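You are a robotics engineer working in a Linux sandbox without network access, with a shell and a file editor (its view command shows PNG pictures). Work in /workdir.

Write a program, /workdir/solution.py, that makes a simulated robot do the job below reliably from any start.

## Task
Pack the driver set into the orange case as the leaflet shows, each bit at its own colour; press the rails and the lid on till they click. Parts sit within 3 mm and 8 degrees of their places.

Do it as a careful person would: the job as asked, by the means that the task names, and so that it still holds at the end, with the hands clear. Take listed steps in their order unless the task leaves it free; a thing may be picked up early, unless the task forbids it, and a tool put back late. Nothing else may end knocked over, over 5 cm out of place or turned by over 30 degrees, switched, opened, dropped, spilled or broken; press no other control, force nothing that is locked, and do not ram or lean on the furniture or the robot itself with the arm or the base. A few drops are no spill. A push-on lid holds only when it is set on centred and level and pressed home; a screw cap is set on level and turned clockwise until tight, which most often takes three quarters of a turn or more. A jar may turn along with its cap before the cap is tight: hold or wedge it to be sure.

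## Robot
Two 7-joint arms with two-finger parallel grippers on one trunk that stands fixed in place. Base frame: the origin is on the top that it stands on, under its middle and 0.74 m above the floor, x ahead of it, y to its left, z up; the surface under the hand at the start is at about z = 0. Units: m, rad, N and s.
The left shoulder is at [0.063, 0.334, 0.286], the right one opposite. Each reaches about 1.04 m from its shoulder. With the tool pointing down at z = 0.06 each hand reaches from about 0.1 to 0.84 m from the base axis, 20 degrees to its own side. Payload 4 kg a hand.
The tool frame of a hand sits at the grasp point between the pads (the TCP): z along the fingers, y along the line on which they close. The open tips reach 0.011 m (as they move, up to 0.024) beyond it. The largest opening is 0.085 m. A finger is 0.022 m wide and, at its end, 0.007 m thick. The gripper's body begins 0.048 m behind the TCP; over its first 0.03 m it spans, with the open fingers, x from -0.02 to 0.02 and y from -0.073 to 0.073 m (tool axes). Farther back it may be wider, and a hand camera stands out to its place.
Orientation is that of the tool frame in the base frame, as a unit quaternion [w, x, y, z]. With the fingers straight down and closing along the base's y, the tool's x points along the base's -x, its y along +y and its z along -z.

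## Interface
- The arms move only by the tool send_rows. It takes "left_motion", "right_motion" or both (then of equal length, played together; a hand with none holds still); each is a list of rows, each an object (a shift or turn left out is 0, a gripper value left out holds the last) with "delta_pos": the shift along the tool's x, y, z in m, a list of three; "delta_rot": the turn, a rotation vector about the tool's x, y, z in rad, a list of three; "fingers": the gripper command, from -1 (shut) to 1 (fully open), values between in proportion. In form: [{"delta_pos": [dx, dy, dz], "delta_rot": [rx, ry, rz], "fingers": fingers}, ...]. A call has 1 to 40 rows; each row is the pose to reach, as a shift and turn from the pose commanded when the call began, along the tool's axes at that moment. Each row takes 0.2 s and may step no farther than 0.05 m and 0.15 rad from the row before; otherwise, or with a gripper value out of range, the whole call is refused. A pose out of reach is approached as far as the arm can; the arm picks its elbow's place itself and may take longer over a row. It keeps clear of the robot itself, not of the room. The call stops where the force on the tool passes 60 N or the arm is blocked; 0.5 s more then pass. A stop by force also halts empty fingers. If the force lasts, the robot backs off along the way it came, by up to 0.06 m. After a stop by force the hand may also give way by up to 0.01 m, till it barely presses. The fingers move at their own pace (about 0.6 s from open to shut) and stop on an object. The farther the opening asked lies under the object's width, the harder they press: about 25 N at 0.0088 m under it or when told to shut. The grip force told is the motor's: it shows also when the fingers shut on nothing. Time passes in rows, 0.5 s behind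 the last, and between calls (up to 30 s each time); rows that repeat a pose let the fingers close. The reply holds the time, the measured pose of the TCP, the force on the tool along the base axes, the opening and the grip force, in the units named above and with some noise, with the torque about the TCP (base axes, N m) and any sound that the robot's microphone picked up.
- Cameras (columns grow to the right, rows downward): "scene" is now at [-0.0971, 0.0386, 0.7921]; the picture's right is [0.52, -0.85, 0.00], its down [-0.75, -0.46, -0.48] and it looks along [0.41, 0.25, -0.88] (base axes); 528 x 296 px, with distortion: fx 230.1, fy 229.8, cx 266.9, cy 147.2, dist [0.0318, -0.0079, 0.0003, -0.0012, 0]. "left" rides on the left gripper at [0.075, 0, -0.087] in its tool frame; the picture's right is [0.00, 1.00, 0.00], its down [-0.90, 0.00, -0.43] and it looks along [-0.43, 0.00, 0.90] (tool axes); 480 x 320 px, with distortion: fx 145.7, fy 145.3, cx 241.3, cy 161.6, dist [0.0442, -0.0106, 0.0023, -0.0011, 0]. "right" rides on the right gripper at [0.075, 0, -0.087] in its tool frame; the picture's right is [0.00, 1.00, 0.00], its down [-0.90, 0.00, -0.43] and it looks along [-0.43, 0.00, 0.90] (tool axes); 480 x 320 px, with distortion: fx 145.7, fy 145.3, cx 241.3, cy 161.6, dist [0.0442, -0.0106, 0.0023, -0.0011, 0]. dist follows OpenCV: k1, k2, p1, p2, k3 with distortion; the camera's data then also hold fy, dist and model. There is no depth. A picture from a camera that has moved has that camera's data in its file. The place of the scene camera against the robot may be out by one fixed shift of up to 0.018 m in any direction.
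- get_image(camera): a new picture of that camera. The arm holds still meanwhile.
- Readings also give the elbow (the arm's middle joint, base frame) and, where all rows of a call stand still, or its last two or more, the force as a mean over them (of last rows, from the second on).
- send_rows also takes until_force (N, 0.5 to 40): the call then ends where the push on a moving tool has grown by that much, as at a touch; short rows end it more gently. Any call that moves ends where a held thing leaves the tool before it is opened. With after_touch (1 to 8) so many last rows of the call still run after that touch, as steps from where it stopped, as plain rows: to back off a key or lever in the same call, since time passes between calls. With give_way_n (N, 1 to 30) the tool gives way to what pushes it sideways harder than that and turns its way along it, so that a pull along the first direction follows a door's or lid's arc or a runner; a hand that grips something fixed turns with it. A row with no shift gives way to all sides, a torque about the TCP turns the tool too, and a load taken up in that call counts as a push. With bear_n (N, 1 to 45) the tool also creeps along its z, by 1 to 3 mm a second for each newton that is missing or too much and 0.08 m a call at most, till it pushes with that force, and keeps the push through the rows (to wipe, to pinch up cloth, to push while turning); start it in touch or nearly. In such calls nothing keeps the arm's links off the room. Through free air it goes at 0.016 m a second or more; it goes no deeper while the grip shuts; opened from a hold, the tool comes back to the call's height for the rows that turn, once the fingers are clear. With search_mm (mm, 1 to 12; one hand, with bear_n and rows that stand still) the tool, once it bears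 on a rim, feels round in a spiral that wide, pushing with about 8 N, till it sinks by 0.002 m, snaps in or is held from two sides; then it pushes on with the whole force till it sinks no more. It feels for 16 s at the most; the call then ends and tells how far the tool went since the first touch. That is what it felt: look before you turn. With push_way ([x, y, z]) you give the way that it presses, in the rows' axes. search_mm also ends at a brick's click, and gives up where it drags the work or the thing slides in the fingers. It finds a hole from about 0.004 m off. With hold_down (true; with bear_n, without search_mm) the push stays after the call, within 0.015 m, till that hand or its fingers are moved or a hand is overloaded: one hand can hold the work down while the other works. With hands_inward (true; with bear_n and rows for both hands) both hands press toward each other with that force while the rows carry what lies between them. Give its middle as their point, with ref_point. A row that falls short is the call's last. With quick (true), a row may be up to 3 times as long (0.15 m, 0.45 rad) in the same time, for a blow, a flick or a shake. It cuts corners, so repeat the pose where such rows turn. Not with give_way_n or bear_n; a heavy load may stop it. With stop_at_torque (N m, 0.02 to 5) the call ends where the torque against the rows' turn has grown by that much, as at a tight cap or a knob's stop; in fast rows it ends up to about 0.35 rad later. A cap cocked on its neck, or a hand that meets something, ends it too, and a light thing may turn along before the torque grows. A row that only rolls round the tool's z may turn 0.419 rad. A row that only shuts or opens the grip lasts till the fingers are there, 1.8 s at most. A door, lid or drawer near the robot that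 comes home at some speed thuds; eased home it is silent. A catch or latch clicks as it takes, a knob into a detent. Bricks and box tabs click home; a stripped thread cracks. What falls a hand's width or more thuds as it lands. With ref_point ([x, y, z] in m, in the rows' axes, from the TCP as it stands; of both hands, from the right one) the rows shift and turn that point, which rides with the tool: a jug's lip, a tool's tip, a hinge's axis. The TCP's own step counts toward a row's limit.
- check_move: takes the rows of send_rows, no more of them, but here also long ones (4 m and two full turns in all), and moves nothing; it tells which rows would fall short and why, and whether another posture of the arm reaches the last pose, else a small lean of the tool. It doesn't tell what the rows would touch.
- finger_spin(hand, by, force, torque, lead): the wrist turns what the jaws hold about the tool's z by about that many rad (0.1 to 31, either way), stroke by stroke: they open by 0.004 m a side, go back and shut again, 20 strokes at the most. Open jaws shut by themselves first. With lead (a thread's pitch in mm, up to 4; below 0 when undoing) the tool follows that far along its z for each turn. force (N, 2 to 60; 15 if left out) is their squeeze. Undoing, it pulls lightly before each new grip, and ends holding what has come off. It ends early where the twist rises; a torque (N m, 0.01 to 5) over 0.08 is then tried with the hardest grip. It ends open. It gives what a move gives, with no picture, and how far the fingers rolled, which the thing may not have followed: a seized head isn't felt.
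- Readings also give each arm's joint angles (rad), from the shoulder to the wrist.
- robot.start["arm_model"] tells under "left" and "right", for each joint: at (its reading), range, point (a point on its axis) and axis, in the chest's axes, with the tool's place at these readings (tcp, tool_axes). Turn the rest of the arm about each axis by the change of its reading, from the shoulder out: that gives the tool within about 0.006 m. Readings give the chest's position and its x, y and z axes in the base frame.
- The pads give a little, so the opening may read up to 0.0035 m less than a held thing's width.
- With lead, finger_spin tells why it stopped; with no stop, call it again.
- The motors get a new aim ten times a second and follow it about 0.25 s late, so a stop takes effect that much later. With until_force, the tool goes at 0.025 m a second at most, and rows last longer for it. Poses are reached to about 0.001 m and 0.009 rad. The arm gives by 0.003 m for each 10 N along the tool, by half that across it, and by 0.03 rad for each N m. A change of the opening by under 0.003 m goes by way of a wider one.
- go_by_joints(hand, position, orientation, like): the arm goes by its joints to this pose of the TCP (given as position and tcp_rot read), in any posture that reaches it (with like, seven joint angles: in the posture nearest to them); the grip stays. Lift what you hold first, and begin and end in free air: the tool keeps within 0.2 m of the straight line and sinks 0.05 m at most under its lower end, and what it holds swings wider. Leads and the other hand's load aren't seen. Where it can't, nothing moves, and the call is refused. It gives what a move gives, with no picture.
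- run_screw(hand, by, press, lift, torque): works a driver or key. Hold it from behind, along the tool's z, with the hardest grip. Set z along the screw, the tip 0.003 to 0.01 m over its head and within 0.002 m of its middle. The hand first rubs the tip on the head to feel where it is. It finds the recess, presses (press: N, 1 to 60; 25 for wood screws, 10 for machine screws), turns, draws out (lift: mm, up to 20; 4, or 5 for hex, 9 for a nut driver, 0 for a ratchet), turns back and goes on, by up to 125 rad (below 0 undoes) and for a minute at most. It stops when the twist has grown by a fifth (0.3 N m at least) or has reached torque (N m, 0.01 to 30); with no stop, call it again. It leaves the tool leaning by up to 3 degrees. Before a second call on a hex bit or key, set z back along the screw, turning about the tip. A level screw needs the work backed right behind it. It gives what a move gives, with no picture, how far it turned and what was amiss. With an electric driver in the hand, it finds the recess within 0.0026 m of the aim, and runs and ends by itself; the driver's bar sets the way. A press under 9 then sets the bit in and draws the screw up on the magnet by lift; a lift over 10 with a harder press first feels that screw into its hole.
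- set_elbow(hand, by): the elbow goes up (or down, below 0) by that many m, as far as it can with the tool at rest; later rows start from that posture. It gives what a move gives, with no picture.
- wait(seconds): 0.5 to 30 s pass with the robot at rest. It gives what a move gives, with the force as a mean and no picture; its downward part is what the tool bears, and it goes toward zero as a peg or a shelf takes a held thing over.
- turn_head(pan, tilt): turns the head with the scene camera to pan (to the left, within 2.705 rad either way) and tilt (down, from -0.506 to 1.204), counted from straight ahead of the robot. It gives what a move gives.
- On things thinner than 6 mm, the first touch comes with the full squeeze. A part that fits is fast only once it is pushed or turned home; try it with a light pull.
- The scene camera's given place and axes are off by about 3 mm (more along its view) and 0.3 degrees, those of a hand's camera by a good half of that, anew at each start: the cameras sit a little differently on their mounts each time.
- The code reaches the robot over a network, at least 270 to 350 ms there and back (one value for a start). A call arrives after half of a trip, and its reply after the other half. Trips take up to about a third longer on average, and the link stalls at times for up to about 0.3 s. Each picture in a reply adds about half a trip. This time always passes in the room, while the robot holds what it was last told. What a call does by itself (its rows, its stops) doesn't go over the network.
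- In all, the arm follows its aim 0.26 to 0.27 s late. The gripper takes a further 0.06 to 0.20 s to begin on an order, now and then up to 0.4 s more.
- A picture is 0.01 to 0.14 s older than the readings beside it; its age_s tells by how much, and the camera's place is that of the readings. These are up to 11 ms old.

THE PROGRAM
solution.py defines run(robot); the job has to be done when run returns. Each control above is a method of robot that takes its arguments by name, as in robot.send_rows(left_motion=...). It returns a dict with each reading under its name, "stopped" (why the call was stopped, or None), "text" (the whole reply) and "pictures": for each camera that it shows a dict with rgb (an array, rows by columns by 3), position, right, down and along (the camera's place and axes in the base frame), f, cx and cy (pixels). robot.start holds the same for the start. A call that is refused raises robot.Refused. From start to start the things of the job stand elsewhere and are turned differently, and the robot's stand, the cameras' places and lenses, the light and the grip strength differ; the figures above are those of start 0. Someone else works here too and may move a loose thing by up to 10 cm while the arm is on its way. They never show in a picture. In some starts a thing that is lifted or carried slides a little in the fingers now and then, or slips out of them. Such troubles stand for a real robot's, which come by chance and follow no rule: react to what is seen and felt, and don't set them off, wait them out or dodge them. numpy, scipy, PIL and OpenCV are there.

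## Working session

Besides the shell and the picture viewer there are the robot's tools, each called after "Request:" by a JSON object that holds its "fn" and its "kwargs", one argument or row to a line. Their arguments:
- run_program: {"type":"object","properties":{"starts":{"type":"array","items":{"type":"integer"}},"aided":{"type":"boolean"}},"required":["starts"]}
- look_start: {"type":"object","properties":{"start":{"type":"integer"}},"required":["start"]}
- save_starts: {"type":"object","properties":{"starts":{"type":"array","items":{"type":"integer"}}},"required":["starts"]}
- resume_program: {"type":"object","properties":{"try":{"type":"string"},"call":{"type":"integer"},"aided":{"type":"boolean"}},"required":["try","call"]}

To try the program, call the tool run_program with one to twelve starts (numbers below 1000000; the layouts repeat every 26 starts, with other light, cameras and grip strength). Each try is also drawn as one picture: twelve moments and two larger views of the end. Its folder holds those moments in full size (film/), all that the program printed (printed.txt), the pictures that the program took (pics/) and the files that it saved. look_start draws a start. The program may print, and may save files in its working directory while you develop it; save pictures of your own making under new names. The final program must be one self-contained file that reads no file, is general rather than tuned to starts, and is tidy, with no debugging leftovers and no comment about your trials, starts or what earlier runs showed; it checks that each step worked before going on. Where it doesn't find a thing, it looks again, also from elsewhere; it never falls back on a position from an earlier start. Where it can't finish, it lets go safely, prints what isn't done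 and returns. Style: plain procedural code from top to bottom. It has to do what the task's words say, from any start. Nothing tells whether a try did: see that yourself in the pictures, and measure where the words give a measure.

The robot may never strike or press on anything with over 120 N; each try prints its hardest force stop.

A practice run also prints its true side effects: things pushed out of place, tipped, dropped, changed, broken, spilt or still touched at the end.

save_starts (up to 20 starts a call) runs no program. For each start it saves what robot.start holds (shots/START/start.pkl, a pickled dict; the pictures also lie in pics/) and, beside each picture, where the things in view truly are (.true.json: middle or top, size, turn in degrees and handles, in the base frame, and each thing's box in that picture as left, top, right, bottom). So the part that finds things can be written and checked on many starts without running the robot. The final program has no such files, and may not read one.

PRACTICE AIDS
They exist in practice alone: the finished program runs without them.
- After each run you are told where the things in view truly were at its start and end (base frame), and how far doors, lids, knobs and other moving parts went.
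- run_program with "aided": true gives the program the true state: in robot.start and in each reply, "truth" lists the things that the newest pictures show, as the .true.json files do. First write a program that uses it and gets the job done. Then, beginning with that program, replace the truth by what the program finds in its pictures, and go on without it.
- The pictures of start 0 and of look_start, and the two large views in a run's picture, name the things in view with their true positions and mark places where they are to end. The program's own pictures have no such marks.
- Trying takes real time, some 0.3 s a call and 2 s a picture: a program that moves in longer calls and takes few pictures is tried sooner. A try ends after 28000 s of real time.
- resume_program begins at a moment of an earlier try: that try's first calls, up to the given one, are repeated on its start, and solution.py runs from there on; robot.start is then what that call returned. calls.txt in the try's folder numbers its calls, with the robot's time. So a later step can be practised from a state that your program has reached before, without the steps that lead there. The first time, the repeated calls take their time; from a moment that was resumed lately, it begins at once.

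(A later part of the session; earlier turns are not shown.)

```bash
cd /workdir && wc -l src/*.py && cat src/s4_find.py | head -420
```

```text
  135 src/s1_shapes.py
  323 src/s2_vision.py
  309 src/s3_motion.py
  490 src/s4_find.py
  201 src/s5_plan.py
  327 src/s6_job.py
 1785 total


# ---------------------------------------------------------------- finding things

# The ways a part may rest, as turns from upright about x, then y. A tipped rail stands on its square end, a fallen
# ratchet lies with its head raised, and a long part leans when the fingers have to come at it from one side.
RESTS = {"upright": (0, 0), "tipped": (0, -np.pi / 2), "inverted": (0, np.pi),
         "on its left": (-np.pi / 2, 0), "on its right": (np.pi / 2, 0),
         "face down": (np.pi, 0.07), "face left": (-np.pi / 2, 0.05), "face right": (np.pi / 2, 0.05),
         "face half left": (-2.44, 0.07), "face half right": (2.44, 0.07),
         "leaning left": (-0.4, 0), "leaning right": (0.4, 0)}
# The match that a close look must reach for a thing to count as seen, fallen over and upright.
LEAST_MATCH_FALLEN = 0.29
LEAST_MATCH = {"case": 0.5, "lid": 0.33, "ratchet": 0.55, "driver": 0.42, "extension": 0.55, **dict.fromkeys(RAILS, 0.4),
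               **dict.fromkeys(SOCKETS, 0.5), **dict.fromkeys(BIT_COLOURS, 0.25)}
# The colour that tells a part from the bench, where it is not steel's.
TINTS = {"lid": BLACK, "ratchet": RED, "driver": TEAL, **dict.fromkeys(RAILS, BLACK), **BIT_COLOURS}


def is_round(name):
    return name in SOCKETS or name in BIT_COLOURS or name == "extension"


def fallen_rests(name):
    """The ways in which a part may come to rest other than upright."""
    special = {"lid": [], "driver": [], "extension": ["tipped"], "ratchet": [rest for rest in RESTS if "face" in rest]}
    return special.get(name, ["tipped", "inverted"] + ["on its left", "on its right"] * (name in RAILS))


@functools.cache
def rest_frame(name, rest):
    """The shift and the axes that take the upright shape to this way of resting."""
    axes = Rotation.from_euler("xy", RESTS[rest]).as_matrix()
    corners, body = corners_of(SHAPES[name]) @ axes.T, corners_of(SHAPES[name][:4]) @ axes.T
    middle = (body.min(0) + body.max(0)) / 2
    return -np.r_[middle[:2], corners[:, 2].min()] * (rest != "upright"), axes


def shape_of(name, rest=None):
    rest = rest or known["rests"][name]
    shift, axes = rest_frame(name, rest)
    lying = name in LYING_SHAPES and rest in fallen_rests(name) and rest != "inverted"
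    solids = LYING_SHAPES[name] if lying else SHAPES[name]
    return [(colour, *[c @ axes.T + shift for c in corners]) for colour, *corners in solids]


def place_of(name, case):
    """The pose of a part that is packed into a case at that pose."""
    holder, x, y, z, _ = PLACES[name]
    base = case if holder == "case" else place_of(holder, case)
    return np.r_[to_world(base, np.array([x, y, z]) / 1000), base[3]]


def case_with(parts):
    """The case with these parts in their places; of the clear lid only the handle shows."""
    return SHAPES["case"] + [(colour, corners + place_of(name, np.zeros(4))[:3]) for name in PLACES if name in parts
                             for colour, corners in SHAPES[name][-1 if name == "lid" else 0:]]


def remember(name, pose, rest="upright"):
    known["poses"][name], known["rests"][name] = pose, rest
    known["clutter"] = [box for box in known["clutter"] if distances(stacked([box]), pose[None, :3] + 0.005 * UP) > 0]
    if name == "case":
        for part in known["packed"]:
            remember(part, place_of(part, pose))


def survey(low, high):
    """Views from above that cover an area of the bench."""
    xs, ys = (np.linspace(a, b, 1 + round((b - a) / 0.19)) for a, b in zip(low, high))
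    points = to_world(known["bench"], [(x, y, 0) for row, y in enumerate(ys) for x in xs[::1 if row % 2 else -1]])
    views = [look_at(point, 0.28) for point in points[distances(stacked(known["fixed"]), points) > 0]]
    return [view for view in views if view]


def close_look(name, pose, yaw=None):
    height, distance = (0.07, 0.21) if name in ("lid", "case") else (0.025, 0.165)
    return look_at(pose[:3] + height * UP, distance, yaw=yaw)


def steepest(views, point, count):
    """The views that show a point most nearly from above."""
    showing = [view for view in views if project(view, point)[1]]
    return sorted(showing, key=lambda view: np.hypot(*(view["eye"] - point)[:2]) / view["eye"][2])[:count]


def open_plane(low, high, level, *but):
    """A raster round an area of the bench, and which of its cells lie in that area with no known thing on them."""
    corners = to_world(known["bench"], list(itertools.product(*zip(low, high), [0])))
    plane = raster(corners.min(0), corners.max(0), level, 0.002)
    coarse = plane[::3, ::3] * (1, 1, 0) + 0.01 * UP
    boxes, within = stacked(known["fixed"] + thing_boxes(*but)), to_local(known["bench"], coarse)[..., :2]
    free = (np.array([distances(boxes, row) for row in coarse]) > 0.002) & ((within > low) & (within < high)).all(-1)
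    return plane, np.kron(free, np.ones((3, 3)))[:plane.shape[0], :plane.shape[1]] > 0


def guesses(name, views, low, high, count):
    """The open places where the views show something most like the upright thing, as (score, pose), best first."""
    if not views:
        return []
    solids = case_with(known["packed"]) if name == "case" else SHAPES[name]
    marks, ground = (solids[1:3], solids[0][0]) if name == "lid" else (solids, WOOD)
    plane, free = open_plane(low, high, corners_of(marks)[:, 2].mean(), name, *known["packed"])
    yaws = [0] if is_round(name) else np.linspace(0, np.pi if name == "lid" else 2 * np.pi, 48, endpoint=False)
    scores, turns = likeness_map(views, marks, plane, yaws, ground)
    scores = scores * free
    found = []
    while len(found) < count and scores.max() > 0.15:
        cell = np.unravel_index(scores.argmax(), scores.shape)
        near, pose = steepest(views, plane[cell], 3), np.r_[plane[cell][:2], 0, turns[cell]]
        if near:
            pose, score = fit(near, solids, pose, reaches=(3, 1, 1))
            found.append((score, pose))
        scores[np.linalg.norm(plane - plane[cell], axis=-1) < 0.022] = 0
    return sorted(found, key=lambda guess: -guess[0])


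def oddities(views, low, high, levels, count):
    """Poses of the open places where something small stands out most, best first."""
    plane, free = open_plane(low, high, 0)
    scores = oddity_map(views, plane, levels) * cv2.erode(np.uint8(free), np.ones((5, 5)))
    found = []
    while len(found) < count and scores.max() > 0.6:
        spot = plane[np.unravel_index(scores.argmax(), scores.shape)]
        found.append(np.r_[spot, 0])
        scores[np.linalg.norm(plane - spot, axis=-1) < 0.025] = 0
    return found


def shaft_contrast(view, pose):
    """How clearly a shaft shows in front of the driver's handle."""
    strip = to_world(pose, raster((0.026, -0.008), (0.058, 0.0085), 0.011, 0.001))
    return abs(np.median(np.diff(features(sample(view, strip)[0]), axis=0), axis=1)).sum()


def supports(name, spot, within):
    """What a part may rest on within this distance of a spot, as (height, colour), the bench first."""
    found = [(0.0, WOOD)]
    for holder in ("block", "case", *RAILS, "lid"):
        if holder != name and holder in known["poses"]:
            box = box_around(known["poses"][holder], corners_of(SHAPES[holder][:3]))
            if distances(stacked([box]), np.r_[spot[:2], box[0][2]][None]) < within:
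                found.append((box[0][2] + box[2][2], WOOD if holder in ("block", "lid") else FOAM))
    return found


def has_its_marks(name, views, pose, rest):
    """Whether a bit or the ratchet has its own hue, and the ratchet shows its dark ring only when face up."""
    foot, axes = part_frame(name, pose, rest)

    def colour_round(x, diameter, z):
        ring = foot + prism(disc(x, diameter), z) @ axes.T
        return np.median(features(sample((steepest(views, ring.mean(0), 1) or views)[0], ring[None])[0][0]), 0)

    def is_hue(wanted, seen):
        hue = complex(*seen[1:])
        errors = {colour: abs(np.angle(hue / complex(*features(rgb)[1:]))) for colour, rgb in BIT_COLOURS.items()}
        return errors[wanted] < min(errors.values()) + 0.15 and abs(hue) > 0.12

    if name == "ratchet":
        top = 16 * (rest == "upright")
        ringed = colour_round(-50, 21, top)[0] - colour_round(-50, 13, top)[0] > 0.12
        return is_hue("red", colour_round(10, 6, 8)) and rest != ("face down" if ringed else "upright")
    return name not in BIT_COLOURS or is_hue(name, colour_round(0, 9.4, 27))


def least_match(name, rest, views):
    """The match that a thing must reach to count as seen; views from the sides match less well."""
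    if rest == "upright" and len(views) == 1:
        return LEAST_MATCH[name]
    return max(LEAST_MATCH_FALLEN, 0.65 * LEAST_MATCH[name] * (rest == "upright"))


def measure(name, views, pose, rest="upright"):
    """The thing's pose in close views, and by how much its match there exceeds the least one asked.

    One view leaves the height as given.
    """
    solids = case_with(known["packed"]) if name == "case" else shape_of(name, rest)
    lying = is_round(name) and rest == "tipped"
    views = [matte(view) if lying else view for view in views]
    free = [0, 1] + [2] * (len(views) > 1) + [3] * (lying or not is_round(name))
    ground = [colour for level, colour in supports(name, pose, 0) if level < max(pose[2], 0) + 0.013][-1]
    pose, score = fit(views, solids, pose, free, ground)
    if name == "driver":
        reverse = np.r_[to_world(pose, (-0.042, 0, 0)), pose[3] + np.pi]
        if shaft_contrast(views[0], reverse) > shaft_contrast(views[0], pose):
            pose, score = fit(views, solids, reverse, free, ground)
    return pose, score - least_match(name, rest, views) * (1 if ground == WOOD else 0.75)


def shows_packed(name, view):
    """Over 0 if the view shows the part in its place, under 0 if it shows the place empty."""
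    others = [part for part in known["packed"] if part != name]
    corners = corners_of(SHAPES[name]) + place_of(name, np.zeros(4))[:3]
    return preference(view, known["poses"]["case"], corners, case_with(others + [name]), case_with(others))


def inspect(name):
    """Look closely at a thing where it was last seen; tells whether it is still there."""
    pose, rest = known["poses"][name], known["rests"][name]
    view = close_look(name, pose)
    if view is None:
        return False
    pose, margin = measure(name, [view], pose, rest)
    there = margin > 0 and has_its_marks(name, [view], pose, rest)
    if there:
        remember(name, pose, rest)
    return there


def find_upright(names, views, low, high):
    """Find one thing, or several sockets, by close looks at the places that the views make likeliest."""
    ranked = sorted((guess for name in names for guess in guesses(name, views, low, high, 4 + len(names))),
                    key=lambda guess: -guess[0])
    spots = [pose for score, pose in ranked if score > 0.5 * LEAST_MATCH[names[0]]]
    if is_round(names[0]):
        odd = oddities(views, low, high, (0.008, 0.028, 0.05), 10)
        spots = spots + odd if names[0] in SOCKETS else odd + spots
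    table, visited = [], []
    for spot in spots:
        if len(table) < len(names) and all(np.hypot(*(spot - other)[:2]) > 0.015 for other in visited):
            visited.append(spot)
            view = close_look(names[0], spot)
            row = [measure(name, [view], spot) for name in names if view]
            if any(margin > 0 for _, margin in row):
                table.append(row)
    if table:
        for row, column in zip(*linear_sum_assignment([[-margin for _, margin in row] for row in table])):
            remember(names[column], table[row][column][0])


def find_block(views, colours):
    """Find the row of collars of these colours, and with it the block; each collar is told by its colour."""
    plane, free = open_plane(*BENCH, 0.03, "block", *colours)
    picture = mosaic(views, plane)[0]
    around = cv2.medianBlur(np.uint8(np.clip(picture, 0, 255)), 15)
    tints = (features(cv2.GaussianBlur(picture, (0, 0), 1.2)) - features(around)) * (0.5, 1, 1) * free[..., None]
    wanted = features([BIT_COLOURS[colour] for colour in colours]) * (0.5, 1, 1)
    wanted /= np.linalg.norm(wanted, axis=1, keepdims=True)
    fits = np.float32(tints @ wanted.T / np.sqrt((tints ** 2).sum(-1, keepdims=True) + 0.1 ** 2))
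    padded = np.pad(np.maximum(fits, 0) ** 4, ((50, 50), (50, 50), (0, 0)))
    holes = np.c_[(np.arange(8) - 3.5) * 0.026, np.zeros(8), np.full(8, 0.008)]
    best = (0,)
    for yaw in np.arange(0, np.pi, 0.025):
        shifts = np.int32(np.round(holes @ about_z(yaw).T / 0.002)) + 50
        layers = [padded[row:row + len(fits), column:column + fits.shape[1]] for column, row, _ in shifts]
        scores = functools.reduce(np.maximum, layers) @ np.full(len(colours), 1 / len(colours), np.float32)
        cell = np.unravel_index(scores.argmax(), scores.shape)
        if scores[cell] > best[0]:
            best = scores[cell], np.r_[plane[cell][:2], 0, yaw], np.array([layer[cell] for layer in layers])
    if best[0] < 0.4:
        return
    _, block, table = best
    remember("block", block)
    for hole, colour in zip(*linear_sum_assignment(table, maximize=True)):
        remember(colours[colour], np.r_[to_world(block, holes[hole]), block[3]])


def find_clutter(views):
    """Boxes round the things on the bench that are no part of the job."""
    plane, free = open_plane(*BENCH, 0)
    plane, free = plane[::2, ::2], cv2.erode(np.uint8(free), np.ones((11, 11)))[::2, ::2]
    heights = np.zeros(free.shape)
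    for level in np.arange(0.01, 0.16, 0.01):
        votes, count = 0, 0.01
        for view in views:
            colours, shown = sample(view, plane + level * UP)
            light, red, yellow = np.moveaxis(features(colours), -1, 0)
            shown &= np.linalg.norm((view["eye"] - plane)[..., :2], axis=-1) < 0.5
            shaded_wood = (light < -0.1) & (0.08 * yellow < red) & (red < 0.4 * yellow)
            odd = ((light < -0.35) | (np.hypot(red, yellow) > 0.17)) & ~shaded_wood
            votes, count = votes + (shown & odd), count + shown
        heights[(votes / count > 0.7) & (count > 2) & (heights > level - 0.025)] = level
    solid = cv2.morphologyEx(np.uint8(heights > 0), cv2.MORPH_CLOSE, np.ones((3, 3)))
    number, labels = cv2.connectedComponents(cv2.morphologyEx(solid * free, cv2.MORPH_OPEN, np.ones((3, 3))))
    boxes = []
    for cells in (labels == label for label in range(1, number)):
        if cells.sum() > 25:
            boxes.append(box_around(np.zeros(4), np.r_[plane[cells], plane[cells] + heights[cells, None] * UP]))
    return boxes


def calibrate(hand, surveyed):
    """Find how the hand's camera sits on its mount, from views of the case from all sides."""
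    case = known["poses"]["case"]
    views = [remount(view, known["mounts"][hand]) for view in steepest(surveyed, case[:3], 3) if view["camera"] == hand]
    for quarter, distance in enumerate((0.17, 0.26, 0.17, 0.26)):
        aside = to_world(case, (0.06 * (quarter % 2), 0, 0.02))
        views.append(look_at(aside, distance, hand, case[3] + quarter * np.pi / 2, slant=0.15))
    views = [view for view in views if view and view["camera"] == hand]
    if len(views) < 3:
        return False
    mount, case = fit_mount(views, SHAPES["case"], case)
    if min(match_edges(remount(view, mount), SHAPES["case"], case, 1)["alike"].mean() for view in views) < 0.4:
        return False
    known["mounts"][hand] = known["mounts"][hand] + mount
    remember("case", case)
    return True


def clear_the_view(heading):
    """Swing the arms aside. One that has the wall on its side is drawn in instead and stays out of use."""
    for hand, shoulder in SHOULDERS.items():
        glide(hand, np.r_[reading(hand, "position")[:2], 0.38], opening=LOOKING_GAP, step=0.04)
        if heading[3] * np.sign(shoulder[1]) > 0.3:
            reach = (reading(hand, "position") - shoulder)[:2]
            glide(hand, np.r_[shoulder[:2] + 0.3 * reach / np.linalg.norm(reach), 0.38])
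            known["arms"].remove(hand)
    known["fixed"] = robot_boxes()
    for hand in SHOULDERS:
        park(hand)


def map_room(views, heading, leaflets):
    wall = find_wall(views, heading, leaflets)
    known["fixed"] = robot_boxes() + room_boxes(leaflets, wall)
    return wall


def look_round(heading, pan):
    """Map the room from the head's camera and find where along the wall the case stands; gives the leaflets."""
    views = []
    for side in (-1, 1):
        note(known["robot"].turn_head(pan=side * pan, tilt=1.0))
        views.append(snap("scene"))
    leaflets = find_leaflets(views, heading)
    wall = known["bench"] = map_room(views, heading, leaflets)
    for _, case in guesses("case", views, (-0.7, -1.1), (-0.1, 1.1), 4)[:1]:
        known["bench"] = np.r_[to_world(wall, to_local(wall, case[:3]) * (0, 1, 0)), wall[3]]
    return leaflets


def explore():
    """Map the room, calibrate the hands' cameras and find the things; tells whether the work can begin."""
    heading = find_heading(snap("scene"))
    clear_the_view(heading)
    for pan in (0.3, 0.5, 0.7):
        leaflets = look_round(heading, pan)
        known["clutter"] = [box_around(known["bench"], np.c_[BENCH, (0, TALLEST)])]
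        views = survey(*SURVEYED)
        for name in ("case", "lid"):
            for _, pose in guesses(name, views, *BENCH, 4)[:1]:
                remember(name, pose)
        known["clutter"] = find_clutter(views)
        if "case" in known["poses"] and all(calibrate(hand, views) for hand in known["arms"]):
            break
    else:
        return False
    known["fixed"] = robot_boxes()
    views = [remount({**view, "range": clear_range(view, LOOKING_GAP)}, known["mounts"][view["camera"]]) for view in views]
    map_room(views, heading, [refine_leaflet(views, pose) for pose in leaflets])
    views = known["surveyed"] = [{**view, "range": clear_range(view, LOOKING_GAP)} for view in views]
    for name in ("lid", *RAILS, "ratchet", "driver"):
        for _, pose in guesses(name, views, *BENCH, 4)[:1]:
            remember(name, pose)
    find_block(views, list(BIT_COLOURS))
    known["clutter"] = find_clutter(views)
    find_upright(list(SOCKETS), views, *BENCH)
    find_upright(["extension"], views, *BENCH)
    known["clutter"] = find_clutter(views)
    locate("lid")
    return True


def search_upright(name, last):
    """Find a thing that somebody has moved: round its last pose, else anywhere on the bench."""
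    near = [] if last is None else [np.clip(to_local(known["bench"], last[:3])[:2] + [[-0.09], [0.09]], *SURVEYED)]
    for low, high in near + [SURVEYED]:
        views = survey(low, high)
        low, high = np.clip([low - 0.2, high + 0.2], *BENCH)
        if views and name in BIT_COLOURS:
            find_block(views, [colour for colour in BIT_COLOURS if colour not in known["packed"]])
            if name in known["poses"] and not inspect(name):
                del known["poses"][name]
        elif views:
            find_upright([name], views, low, high)
        if name in known["poses"]:
            return True
    return False


def rough_poses(name, rest, view, spot, level, ground):
    """Where near a spot, on a support of this height and colour, the view looks most like the part."""
    solids, lying = shape_of(name, rest), is_round(name) and rest == "tipped"
    size = np.linalg.norm(corners_of(solids)[:, :2], axis=1).max()
    marks, ground = (solids[1:3], solids[0][0]) if name == "lid" else (solids, ground)
    plane = raster(spot[:2] - 2 * size - 0.02, spot[:2] + 2 * size + 0.02, corners_of(marks)[:, 2].mean(), 0.002)
    view = {**(matte(view) if lying else view), "eye": view["eye"] - level * UP}
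    pointed = lying or not is_round(name)
    scores, turns = likeness_map([view], marks, plane, np.arange(40 if pointed else 1) * np.pi / 20, ground)
    scores += np.linalg.norm(plane[..., :2] - spot[:2], axis=-1) < size + 0.01
    poses = []
    for _ in range(3 if pointed else 1):
        cell = np.unravel_index(scores.argmax(), scores.shape)
        poses += turns_of(np.r_[plane[cell][:2], level, turns[cell]], 2 if pointed else 1)
        scores[np.linalg.norm(plane - plane[cell], axis=-1) < 0.4 * size] = -1
    return poses


def settle(name, pose, rest):
    """The pose let down onto its support or into a hole there, and how far its height was from that."""
    top = supports(name, pose, 0)[-1][0]
    depth = PLACES[name][4] / 1000 if top > 0.019 else 0.01
    level = min([top] if rest == "tipped" else [top, max(top - depth, 0)], key=lambda z: abs(z - pose[2]))
    gap = abs(level - pose[2])
    return np.r_[pose[:2], level if gap < 0.004 else max(pose[2], 0), pose[3]], gap


def likeliest_rest(name, views, spot):
    """How a part that has fallen near a spot lies there, as (margin, pose, rest); the first view is from above."""
    rests = ["upright"] + fallen_rests(name)
    others = [pose for other, pose in known["poses"].items() if other != name and is_round(other) == is_round(name)]
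    options = [(-1.0, None, None)]
    for rest, (level, ground) in itertools.product(rests, supports(name, spot, 0.015 if is_round(name) else 0.05)):
        last = [known["poses"][name]] if name in known["poses"] and rest == known["rests"][name] else []
        for start in last + rough_poses(name, rest, views[0], spot, level, ground):
            pose, margin = measure(name, views, start, rest)
            pose, gap = settle(name, pose, rest)
            alone = all(np.linalg.norm((pose - other)[:3]) > 0.008 for other in others)
```

```bash
cd /workdir && sed -n 420,500p src/s4_find.py; cat src/s3_motion.py
```

```text
            alone = all(np.linalg.norm((pose - other)[:3]) > 0.008 for other in others)
            if alone and has_its_marks(name, views, pose, rest):
                options.append((margin - 10 * min(gap, 0.006), pose, rest))
    return max(options, key=lambda option: option[0] + least_match(name, option[2], views))


def examine(name, spot):
    """Look at a spot from above and from four sides for a part that may rest there in any way."""
    for _ in range(2):
        view = close_look(name, np.r_[spot[:2], supports(name, spot, 0)[-1][0]])
        margin, pose, _ = likeliest_rest(name, [view], spot) if view else (-1, None, None)
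        if margin < -0.13:
            return False
        if np.hypot(*(pose[:2] - spot[:2])) < 0.03:
            break
        spot = pose
    views, heading = [view], np.arctan2(*view["axes"][0, 1::-1])
    for side, turn in ((0, 1), (2, 1), (1, 0), (3, 0)):
        aside = to_world(np.r_[pose[:3], heading + side * np.pi / 2], (0.085, 0, 0))
        views.append(close_look(name, aside, heading + turn * np.pi / 2))
    margin, pose, rest = likeliest_rest(name, [view for view in views if view], pose)
    found = margin > -0.1 * (name in known["unfound"])  # a part not found before may lie aslant and match less well
    if found:
        remember(name, pose, rest)
    return found


def newcomers(name, before, after):
    """Spots where something of the part's colour has turned up between two views from one place, plainest first."""
    plane = raster(after["eye"][:2] - 0.25, after["eye"][:2] + 0.25, 0.015, 0.002)
    (old, shown), (new, also) = sample(before, plane), sample(after, plane)
    shown = cv2.erode(np.uint8(shown & also), np.ones((5, 5))) > 0
    old *= np.median(new[shown], 0) / np.median(old[shown], 0)
    old, new = (features(cv2.GaussianBlur(rgb, (0, 0), 0.8)) for rgb in (old, new))
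    change = np.linalg.norm(new - np.clip(new, cv2.erode(old, None), cv2.dilate(old, None)), axis=-1)
    tints, wanted = new * (0.3, 1, 1), features(TINTS.get(name, STEEL)) * (0.3, 1, 1)
    strength = np.linalg.norm(tints, axis=-1) + 1e-6
    alike = np.maximum(tints @ wanted / strength / np.linalg.norm(wanted), 0)
    if known["case_view"] and before is not known["case_view"]:
        shown &= (abs(to_local(known["poses"]["case"], plane)[..., :2]) > (0.1, 0.08)).any(-1)
    scores = cv2.GaussianBlur(np.float32(np.clip(strength * alike ** 2 - 0.05, 0, change) * shown), (0, 0), 2.5)
    spots = []
    while len(spots) < 6 and scores.max() > 0.035:
        spots.append(plane[np.unravel_index(scores.argmax(), scores.shape)])
        scores[np.linalg.norm(plane - spots[-1], axis=-1) < 0.035] = 0
    return spots


def search_fallen(name, point):
    """Find a fallen part by what has changed since earlier views, beginning with those nearest to a point."""
    earlier, examined = filter(None, [known["case_view"], *known["surveyed"]]), []
    for before in sorted(earlier, key=lambda view: np.hypot(*(view["eye"] - point)[:2])):
        hand = before["camera"]
        if travel(hand, *before["tool"]) and glide(hand, opening=LOOKING_GAP):
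            for spot in newcomers(name, before, snap(hand)):
                if all(np.linalg.norm(spot - other) > 0.012 for other in examined):
                    examined.append(spot)
                    if examine(name, spot):
                        return True
    return False


def locate(name):
    """Make sure where a thing is and how it rests: where it was last seen, else wherever it has got to."""
    last, fell_at = known["poses"].get(name), known["strayed"].get(name)
    if last is not None and (inspect(name) if fell_at is None else examine(name, last)):
        return True
    known["poses"].pop(name, None)
    if fell_at is not None:
        return search_fallen(name, fell_at) or search_upright(name, last)
    return search_upright(name, last) or name in PLACES and last is not None and search_fallen(name, last[:3])


# ---------------------------------------------------------------- the arms and the room

SHOULDERS = {"left": np.array([0.06, 0.33, 0.286]), "right": np.array([0.06, -0.33, 0.286])}
UPPER_ARM, FOREARM, WRIST_TO_TCP = 0.4208, 0.3143, 0.3095
TCP_TO_TIP = 0.024
LOOKING_GAP = 0.03  # the fingers' opening for views that are compared with each other
MOST_BUMPS = 4  # after so many blocked moves the map of the room is no longer trusted
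CAMERA_IN_TOOL = np.array([0.075, 0, -0.087])
CAMERA_AXES = np.array([(0, 1, 0), (-0.9026, 0, -0.4305), (-0.4305, 0, 0.9026)])  # right, down, along
UP = np.array([0, 0, 1.0])
BENCH_BOX = (-UP, np.eye(3), (2, 2, 1), 0)

# What is known during a run: the robot, its last readings, the poses of the things, and so on.
known = {}


def tool_axes(yaw, pitch=0.0):
    """Fingers down, the hand's camera looking along yaw; pitch swings the fingertips that way."""
    c, s = np.cos(pitch), np.sin(pitch)
    return about_z(yaw) @ np.array([[-c, 0, s], [0, 1, 0], [-s, 0, -c]])


def joints_for(hand, position, axes):
    """The joint angles of the elbow-up posture at a tool pose, or None if it is out of reach."""
    wrist = position - WRIST_TO_TCP * axes[:, 2] - SHOULDERS[hand]
    span = np.linalg.norm(wrist)
    if not 0.25 < span < 0.728 or np.hypot(*wrist[:2]) < 0.12:
        return None
    azimuth = np.arctan2(wrist[1], wrist[0])
    elbow = np.arccos((span ** 2 - UPPER_ARM ** 2 - FOREARM ** 2) / (2 * UPPER_ARM * FOREARM))
    shoulder = np.arccos(wrist[2] / span) - np.arctan2(FOREARM * np.sin(elbow), UPPER_ARM + FOREARM * np.cos(elbow))
    c, s = np.cos(shoulder + elbow), np.sin(shoulder + elbow)
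    rest = np.array([[c, 0, -s], [0, 1, 0], [s, 0, c]]) @ about_z(-azimuth) @ axes * (-1, -1, 1)
    side = np.sign(SHOULDERS[hand][1])
    joints = np.array([-side * azimuth, shoulder, 0, elbow, side * np.arctan2(rest[1, 2], rest[0, 2]),
                       np.arccos(np.clip(rest[2, 2], -1, 1)), side * np.arctan2(rest[2, 1], -rest[2, 0])])
    return joints if (abs(joints) < (2.3, 2.1, 1, 2.52, 2.0, 2.0, 2.92)).all() else None


def arm_at(hand, joints):
    """The tool's position and axes, and the places of the seven joints, at these joint angles."""
    model = known["robot"].start["arm_model"][hand]
    turn, shift, places = np.eye(3), np.array(known["readings"]["chest position"]), []
    for axis, point, angle in zip(np.array(model["axis"]), np.array(model["point"]), joints - model["at"]):
        places.append(turn @ point + shift)
        step = cv2.Rodrigues(axis * angle)[0]
        shift, turn = shift + turn @ (point - step @ point), turn @ step
    return turn @ model["tcp"] + shift, turn @ np.transpose(model["tool_axes"]), np.array(places)


def hand_balls(opening):
    """The hand as balls (x, y, z, radius) in the tool frame."""
    pad = opening / 2
    side = np.array([(0.0075, pad + 0.0035, 0.0205, 0.0035), (-0.0075, pad + 0.0035, 0.0205, 0.0035),
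                     (0.005, pad + 0.006, 0.008, 0.006), (-0.005, pad + 0.006, 0.008, 0.006),
                     (0, pad + 0.011, -0.012, 0.015), (0, 0.6 * pad + 0.028, -0.035, 0.018),
                     (0, 0.2 * pad + 0.046, -0.06, 0.021), (0, 0.02, -0.07, 0.023), (0.06, 0.026, -0.152, 0.028)])
    middle = [(0, 0, -0.115, 0.045), (-0.035, 0, -0.1, 0.023), (0.08, 0, -0.1, 0.024), (0.05, 0, -0.11, 0.025),
              (0, 0, -0.18, 0.048), (0, 0, -0.24, 0.048), (0, 0, -0.31, 0.055)]
    return np.vstack([side, side * (1, -1, 1, 1), middle])


def box_around(pose, corners):
    """A box as (centre, axes, half sizes, rounding) round corners given in the pose's frame."""
    low, high = corners.min(0), corners.max(0)
    return to_world(pose, (low + high) / 2), about_z(pose[3]), (high - low) / 2, 0.0


def ball_boxes(position, axes, balls):
    return [(position + axes @ ball[:3], np.eye(3), np.zeros(3), ball[3]) for ball in balls]


def robot_boxes():
    """The camera mast, the arms' columns and a hand that is out of use."""
    pieces = [((0, 0, 0.01), (0.03, 0.03, 0), 0.025), ((-0.01, 0, 0.07), (0.06, 0.02, 0.05), 0.012),
              ((-0.07, 0, 0.45), (0.05, 0, 0.35), 0.03)]
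    for hand, (x, y, z) in SHOULDERS.items():
        pieces += [((x, y, z / 2), (0, 0, z / 2), 0.05), ((x, y, z), (0, 0, 0.05), 0.072)]
        pieces += [(reading(hand, "position") + 0.2 * UP, (0, 0, 0.15), 0.1)] * (hand not in known["arms"])
    return [(centre, np.eye(3), halves, rounding) for centre, halves, rounding in pieces]


def room_boxes(leaflets, wall):
    boxes = [box_around(wall, np.array([(0, -2, -1), (1, 2, 2)]))]
    for pose in leaflets:
        lean = about_z(pose[3]) @ Rotation.from_euler("y", LEAFLET_LEAN).as_matrix()
        boxes += [(pose[:3] + lean @ (0.08, 0, 0.16), lean, (0.08, 0.21, 0.162), 0.004)]
    return boxes


def thing_boxes(*but):
    """Boxes round the things of the job, except the named ones."""
    boxes = []
    for name, pose in known["poses"].items():
        if name not in but:
            slender = name in ("lid", "extension", "ratchet", "driver")
            pieces = [[solid] for solid in shape_of(name)] if slender else [shape_of(name)]
            boxes += [box_around(pose, corners_of(piece)) for piece in pieces]
    return boxes


def stacked(boxes):
    return [np.array(column, float) for column in zip(*boxes)]


def obstacles(*but, also=()):
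    return stacked([*known["fixed"], *known["clutter"], *thing_boxes(*but), *also])


def distances(boxes, points):
    """How far each point is from the nearest box."""
    centres, axes, halves, roundings = boxes
    out = abs(np.einsum("pbi,bij->pbj", points[:, None] - centres, axes)) - halves
    return (np.linalg.norm(np.maximum(out, 0), axis=2) + np.minimum(out.max(2), 0) - roundings).min(1)


def clearance(boxes, position, axes, balls):
    """The least room round the hand; the fingers themselves may come right down to the bench."""
    centres = position + balls[:, :3] @ axes.T
    over_bench = (centres[:, 2] - balls[:, 3])[balls[:, 3] > 0.016]
    return min((distances(boxes, centres) - balls[:, 3]).min(), over_bench.min())


# ---------------------------------------------------------------- moving


def note(reply, hand=None):
    """Keep the readings, and which catches hold: a snap or a pop comes from the one nearest to the moving hand."""
    known["readings"].update(reply)
    heard = " ".join(line for line in reply["text"].splitlines() if line.startswith("heard"))
    for sound in re.findall("snap|pop", heard):
        catches = [name for name in CATCHES if name in (*known["packed"], known["held"])
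                   and (name in known["caught"]) == (sound == "pop")]
        if hand and catches:
            gaps = [place_of(name, known["poses"]["case"])[:3] - reading(hand, "position") for name in catches]
            known["caught"] ^= {catches[np.linalg.norm(gaps, axis=1).argmin()]}
    return reply


def reading(hand, what):
    return np.array(known["readings"][f"{hand}_{what}"], float)


def tool_pose(hand):
    return reading(hand, "position"), Rotation.from_quat(np.roll(reading(hand, "tcp_rot"), -1)).as_matrix()


def glide(hand, position=None, axes=None, opening=None, step=0.02, hold=0, **options):
    """Move the tool along a straight line, set the fingers' opening, and stay for `hold` more rows."""
    start, frame = known["aims"][hand]
    position, axes = start if position is None else position, frame if axes is None else axes
    way, turn = position - start, Rotation.from_matrix(frame.T @ axes).as_rotvec()
    count = min(40, 1 + int(max(np.linalg.norm(way) / step, np.linalg.norm(turn) / 0.1)))
    shares = np.minimum(np.arange(1, count + hold + 1) / count, 1)
    rows = [{"delta_pos": list(way @ frame * share), "delta_rot": list(turn * share)} for share in shares]
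    if opening is not None:
        rows[0]["fingers"] = float(np.clip(opening / 0.0425 - 1, -1, 1))
    stopped = note(known["robot"].send_rows(**{f"{hand}_motion": rows}, **options), hand)["stopped"]
    if stopped and "row's line" not in stopped:
        position, axes = tool_pose(hand)
    elif stopped:
        position = start + way * ((reading(hand, "position") - start) @ way) / (way @ way + 1e-12)
    elif "bear_n" in options:
        position = reading(hand, "position")
    known["aims"][hand] = position, axes
    return not stopped


def swing(hand, position, axes, joints):
    """Move by the joints, in pieces whose arcs keep near the straight line; tells whether the tool got there."""
    robot, halfway = known["robot"], (reading(hand, "joint angles") + joints) / 2
    start, middle = reading(hand, "position"), arm_at(hand, halfway)[:2]
    if np.linalg.norm(middle[0] - (start + position) / 2) > 0.12 or middle[0][2] < min(start[2], position[2]) - 0.025:
        return swing(hand, *middle, halfway) and swing(hand, position, axes, joints)
    reply = note(robot.go_by_joints(hand=hand, position=list(position), like=list(joints),
                                    orientation=list(np.roll(Rotation.from_matrix(axes).as_quat(), 1))), hand)
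    known["aims"][hand] = tool_pose(hand) if reply["stopped"] else (position, axes)
    known["bumps"] += bool(reply["stopped"]) and "left the tool" not in reply["stopped"]
    return not reply["stopped"]


def forearm_room(hand, joints, boxes):
    places = arm_at(hand, joints)[2]
    return distances(boxes, np.linspace(places[3], places[5], 6)).min() - 0.055


def swing_is_clear(hand, start, end, boxes, balls, ends):
    """Whether hand and forearm keep their distance between two postures; near the ends of the way less will do."""
    for share in np.linspace(0, 1, 4 + int(abs(end - start)[:6].max() / 0.03 + abs(end - start)[6] / 0.15))[1:]:
        joints = start + share * (end - start)
        position, axes, _ = arm_at(hand, joints)
        wanted = np.min([rooms - 0.004 + 0.1 * np.linalg.norm(position - point) for point, rooms in ends], 0)
        rooms = clearance(boxes, position, axes, balls), forearm_room(hand, joints, boxes)
        if (rooms < np.minimum(wanted, 0.02)).any():
            return False
    return True


def raised(hand, position, axes, by):
    """A tool pose higher up, drawn toward the shoulder where the arm would not reach it."""
    wrist = position + by * UP - WRIST_TO_TCP * axes[:, 2] - SHOULDERS[hand]
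    spare = 1 - np.sqrt(max(0.72 ** 2 - wrist[2] ** 2, 0)) / np.hypot(*wrist[:2])
    return position + by * UP - max(spare, 0) * wrist * (1, 1, 0), axes


def other_hand(hand):
    return "left" if hand == "right" else "right"


def park(hand, also=()):
    """Swing an arm that is in use out to its own side."""
    side = np.sign(SHOULDERS[hand][1])
    position = np.array([0.06, 0.68 * side, 0.32])
    parked = hand not in known["arms"] or np.linalg.norm(reading(hand, "position") - position) < 0.02
    return parked or route(hand, position, tool_axes(-side * np.pi / 2), also)


def route(hand, position, axes, also=()):
    """Take the hand, and what it holds, to a pose by the lowest way that has room."""
    boxes = obstacles(known["held"], also=[BENCH_BOX, *also])
    balls = np.vstack([hand_balls(reading(hand, "gripper_width")), known["load"]])
    here, start, end = tool_pose(hand), reading(hand, "joint angles"), joints_for(hand, position, axes)
    ends = [(pose[0], np.array([clearance(boxes, *pose, balls), forearm_room(hand, joints, boxes)]))
            for pose, joints in ((here, start), ((position, axes), end))]
    ways = [[]]
    for by in (0.04, 0.08, 0.14, 0.22, 0.3):
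        first, last = raised(hand, *here, by), raised(hand, position, axes, by)
        ways += [[first], [last], [first, last]]
        for yaw in (2.0, np.pi, -2.0):
            middle = SHOULDERS[hand] * (1, 0.6, 0) + (0.26, 0, 0.14 + by), tool_axes(yaw)
            ways += [[middle], [first, middle, last]]
    for way in ways:
        stops = way + [(position, axes)]
        postures = [reading(hand, "joint angles")] + [joints_for(hand, *stop) for stop in stops]
        if all(posture is not None for posture in postures) and all(
                swing_is_clear(hand, a, b, boxes, balls, ends) for a, b in zip(postures, postures[1:])):
            with contextlib.suppress(known["robot"].Refused):
                return all(swing(hand, *stop, posture) for stop, posture in zip(stops, postures[1:]))
    return False


def travel(hand, position, axes):
    """Like route, after the other arm has got out of the way."""
    known["hand"] = hand
    return known["bumps"] < MOST_BUMPS and park(other_hand(hand)) and route(hand, position, axes)


def effort(hand, joints):
    """A small cost for changing hands and for turning the joints far."""
    return 0.4 * (hand != known["hand"]) + 0.05 * abs(joints - reading(hand, "joint angles")).max()


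# ---------------------------------------------------------------- looking


def clear_range(view, gap):
    """How deep a hand camera sees in each direction, past its fingers and up to the fixed things."""
    rays = raster((-1.8, -1.3), (1.81, 1.31), 1, 0.02)
    x, y = abs(rays[..., 0]), rays[..., 1]
    depth = np.where((y < 0.06 + 0.5 * np.maximum(x - 0.6, 0)) | ((y < 0.3) & (x < (gap / 2 - 0.003) / 0.135)), 9.0, 0)
    for centre, axes, half, rounding in known["fixed"]:
        start, way = (view["eye"] - centre) @ axes, rays @ view["axes"] @ axes + 1e-12
        faces = [(side * np.add(half, 0.9 * rounding) - start) / way for side in (-1, 1)]
        enters, leaves = np.minimum(*faces).max(-1), np.maximum(*faces).min(-1)
        depth = np.where((0 < enters) & (enters < leaves), np.minimum(depth, enters + 0.025), depth)
    return depth


def snap(camera):
    """A new view. A hand camera's reported place is first brought in line with the hand's own readings."""
    picture = known["robot"].get_image(camera=camera)["pictures"][camera]
    view = make_view(picture, camera, known["hues"].setdefault(camera, np.zeros((50, 50))))
    if camera == "scene":
        return view
    position, axes = tool_pose(camera)
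    known["biases"][camera].append(np.r_[position + axes @ CAMERA_IN_TOOL - view["eye"],
                                         Rotation.from_matrix(axes @ CAMERA_AXES.T @ view["axes"]).as_rotvec()])
    bias = np.median(known["biases"][camera], 0)
    view.update(eye=view["eye"] + bias[:3], axes=Rotation.from_rotvec(bias[3:]).apply(view["axes"]))
    view["range"] = clear_range(view, 0 if known["held"] else reading(camera, "gripper_width"))
    view["tool"] = known["aims"][camera]
    return remount(view, known["mounts"][camera])


def look_at(point, distance, hand=None, yaw=None, slant=0.08):
    """A hand camera's view of a point from as steeply above as there is room for; hand and yaw are wishes."""
    boxes, screens = obstacles(known["held"]), stacked(known["fixed"] + thing_boxes(known["held"]))
    options = []
    for arm, turn, pitch, tip, aside in itertools.product(
            [known["hand"]] if known["held"] else known["arms"], np.arange(-5, 7) * np.pi / 6,
            (0, -0.3, 0.3, -0.6, 0.6), (slant, 0.3), (0, -0.3, 0.3)):
        axes = tool_axes(turn + (yaw or 0), pitch)
        sight = axes @ (-tip, aside, 1) / np.linalg.norm((tip, aside, 1))
        position = point - distance * sight - axes @ CAMERA_IN_TOOL
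        position = position - sight * max(0.105 - position[2], 0) / -sight[2]
        joints = joints_for(arm, position, axes)
        if joints is not None:
            cost = 2.5 * np.arccos(-sight[2]) + 2 * abs(pitch) + effort(arm, joints)
            cost += (hand not in (None, arm)) * 3 + (yaw is not None) * 0.9 * abs(turn)
            options.append((cost, arm, position, axes, sight))
    for _, arm, position, axes, sight in sorted(options, key=lambda option: option[0]):
        balls = np.vstack([hand_balls(reading(arm, "gripper_width")), known["load"]])
        line_of_sight = point - np.linspace(0.08, distance, 8)[:, None] * sight
        if clearance(boxes, position, axes, balls) > 0.015 and distances(screens, line_of_sight).min() > 0.01:
            if travel(arm, position, axes):
                return snap(arm)
    return None
```

```bash
cd /workdir && grep -n "^def \|^[A-Z_]* =" src/s2_vision.py src/s1_shapes.py; sed -n '/^def find_heading/,$p' src/s2_vision.py
```

```text
src/s2_vision.py:5:def wrap(angle):
src/s2_vision.py:9:def about_z(yaw):
src/s2_vision.py:14:def to_world(pose, points):
src/s2_vision.py:18:def to_local(pose, points):
src/s2_vision.py:22:def raster(low, high, level, cell):
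src/s2_vision.py:31:def features(rgb):
src/s2_vision.py:38:def make_view(picture, camera, hues):
src/s2_vision.py:55:def matte(view):
src/s2_vision.py:60:def remount(view, mount):
src/s2_vision.py:66:def project(view, points):
src/s2_vision.py:83:def sample(view, points):
src/s2_vision.py:88:def cast(points, eye, level):
src/s2_vision.py:94:def faces_away(corners, eye):
src/s2_vision.py:100:def paint(solids, eye, plane, ground=WOOD):
src/s2_vision.py:115:def match_edges(view, solids, pose, reach, ground=WOOD):
src/s2_vision.py:152:def edge_errors(view, edges, pose):
src/s2_vision.py:160:def fit(views, solids, pose, free=(0, 1, 3), ground=WOOD, reaches=(4, 2, 1)):
src/s2_vision.py:176:def fit_mount(views, solids, pose):
src/s2_vision.py:193:def preference(view, pose, corners, first, second):
src/s2_vision.py:208:def mosaic(views, plane):
src/s2_vision.py:220:def detail(rgb, width):
src/s2_vision.py:225:def likeness_map(views, solids, plane, yaws, ground=WOOD):
src/s2_vision.py:246:def oddity_map(views, plane, levels):
src/s2_vision.py:261:def border_contrast(views, poses, inside, outside, channel):
src/s2_vision.py:274:def pose_grid(origin, xs, ys, yaws):
src/s2_vision.py:280:def find_heading(view):
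src/s2_vision.py:290:def leaflet_contrast(views, poses, width):
src/s2_vision.py:301:def refine_leaflet(views, pose):
src/s2_vision.py:308:def find_leaflets(views, heading):
src/s2_vision.py:318:def find_wall(views, heading, leaflets):
src/s1_shapes.py:20:BIT_COLOURS = {
src/s1_shapes.py:26:SOCKETS = {"socket 8": (8, 13), "socket 10": (10, 15), "socket 12": (12, 17.5),
src/s1_shapes.py:29:RAILS = {"long rail": (104, ("red", "orange", "yellow", "green", "blue")),
src/s1_shapes.py:32:PLACES = {
src/s1_shapes.py:44:CATCHES = {"long rail": (7, 11, 16), "short rail": (7, 11, 16), "lid": (22, 30, 38, 45)}  # forces to press them with
src/s1_shapes.py:47:def oblong(x0, x1, width, y=0):
src/s1_shapes.py:51:def disc(x, diameter, y=0, sides=24):
src/s1_shapes.py:56:def tongue(x0, x1, width, y=0):
src/s1_shapes.py:61:def prism(outline, *levels):
src/s1_shapes.py:65:def rod(x0, x1, diameter, z, sides=16):
src/s1_shapes.py:69:def corners_of(solids):
src/s1_shapes.py:73:def build_shapes():
src/s1_shapes.py:112:def build_lying_shapes():
src/s1_shapes.py:130:LEAFLET_LEAN = 0.61
src/s1_shapes.py:132:BENCH = np.array([(-0.76, -0.9), (0.02, 0.56)])  # where things are looked for
src/s1_shapes.py:133:SURVEYED = np.array([(-0.59, -0.63), (-0.17, 0.45)])  # the camera's places that show all of that
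src/s1_shapes.py:134:SPARE = np.array([(-0.66, -0.5), (-0.22, 0.3)])  # where a part may be set down
src/s1_shapes.py:135:TALLEST = 0.145  # height to keep above where the bench has not been seen yet
def find_heading(view):
    """The base's pose if it faced the wall, which runs the way that most of the long edges in the view do."""
    def straightness(pose):
        colours, shown = sample(view, to_world(pose, raster((-0.6, -1.5), (1, 1.5), 0, 0.01)))
        steps = np.clip(np.diff(np.log(colours + 10) @ [(1, 3), (0, 0), (0, -3)], axis=1), -0.15, 0.15)
        return ((steps * (shown[:, 1:] & shown[:, :-1])[..., None]).sum(0) ** 2).sum()

    return max(pose_grid(np.zeros(4), [0], [0], np.arange(-1.1, 1.1, 0.015)), key=straightness)


def leaflet_contrast(views, poses, width):
    """How well a leaning white sheet shows at each pose: the middle of its front edge, x pointing to its back."""
    def border(inset):
        along, up = np.linspace(-0.2, 0.2, 14), np.linspace(0.02, 0.3, 10)
        spots = [(y, inset) for y in along] + [(y, 0.32 - inset) for y in along]
        spots += [(side * (0.21 - inset), s) for s in up for side in (-1, 1)]
        return np.array([(s * np.sin(LEAFLET_LEAN), y, s * np.cos(LEAFLET_LEAN)) for y, s in spots])

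    return border_contrast(views, poses, border(width), border(-width), 2)


def refine_leaflet(views, pose):
    for width in (0.012, 0.004, 0.004):
        near = pose_grid(pose, *[width * np.linspace(-5, 5, 15)] * 2, width * np.linspace(-10, 10, 9))
        pose = near[leaflet_contrast(views, near, width).argmax()]
    return pose


def find_leaflets(views, heading):
    poses = pose_grid(heading, np.arange(0.2, 0.66, 0.015), np.arange(-1.1, 1.1, 0.015), np.linspace(-0.24, 0.24, 7))
    scores = leaflet_contrast(views, poses, 0.015)
    leaflets = []
    while scores.max() > 0.45:
        leaflets.append(refine_leaflet(views, poses[scores.argmax()]))
        scores[abs(to_local(leaflets[-1], poses[:, :3])[:, 1]) < 0.4] = 0
    return leaflets


def find_wall(views, heading, leaflets):
    """Pose of the foot of the wall that lies ahead of a pose, behind the leaflets."""
    nearest = max([to_local(heading, pose[:3])[0] + 0.17 for pose in leaflets], default=0.4)
    line = np.c_[np.zeros(80), np.linspace(-1.2, 1.2, 80), np.zeros(80)]
    poses = pose_grid(heading, np.arange(nearest, nearest + 0.2, 0.004), [0], np.linspace(-0.08, 0.08, 33))
    return poses[border_contrast(views, poses, line - (0.008, 0, 0), line + (0.008, 0, 0), 0).argmax()]
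```

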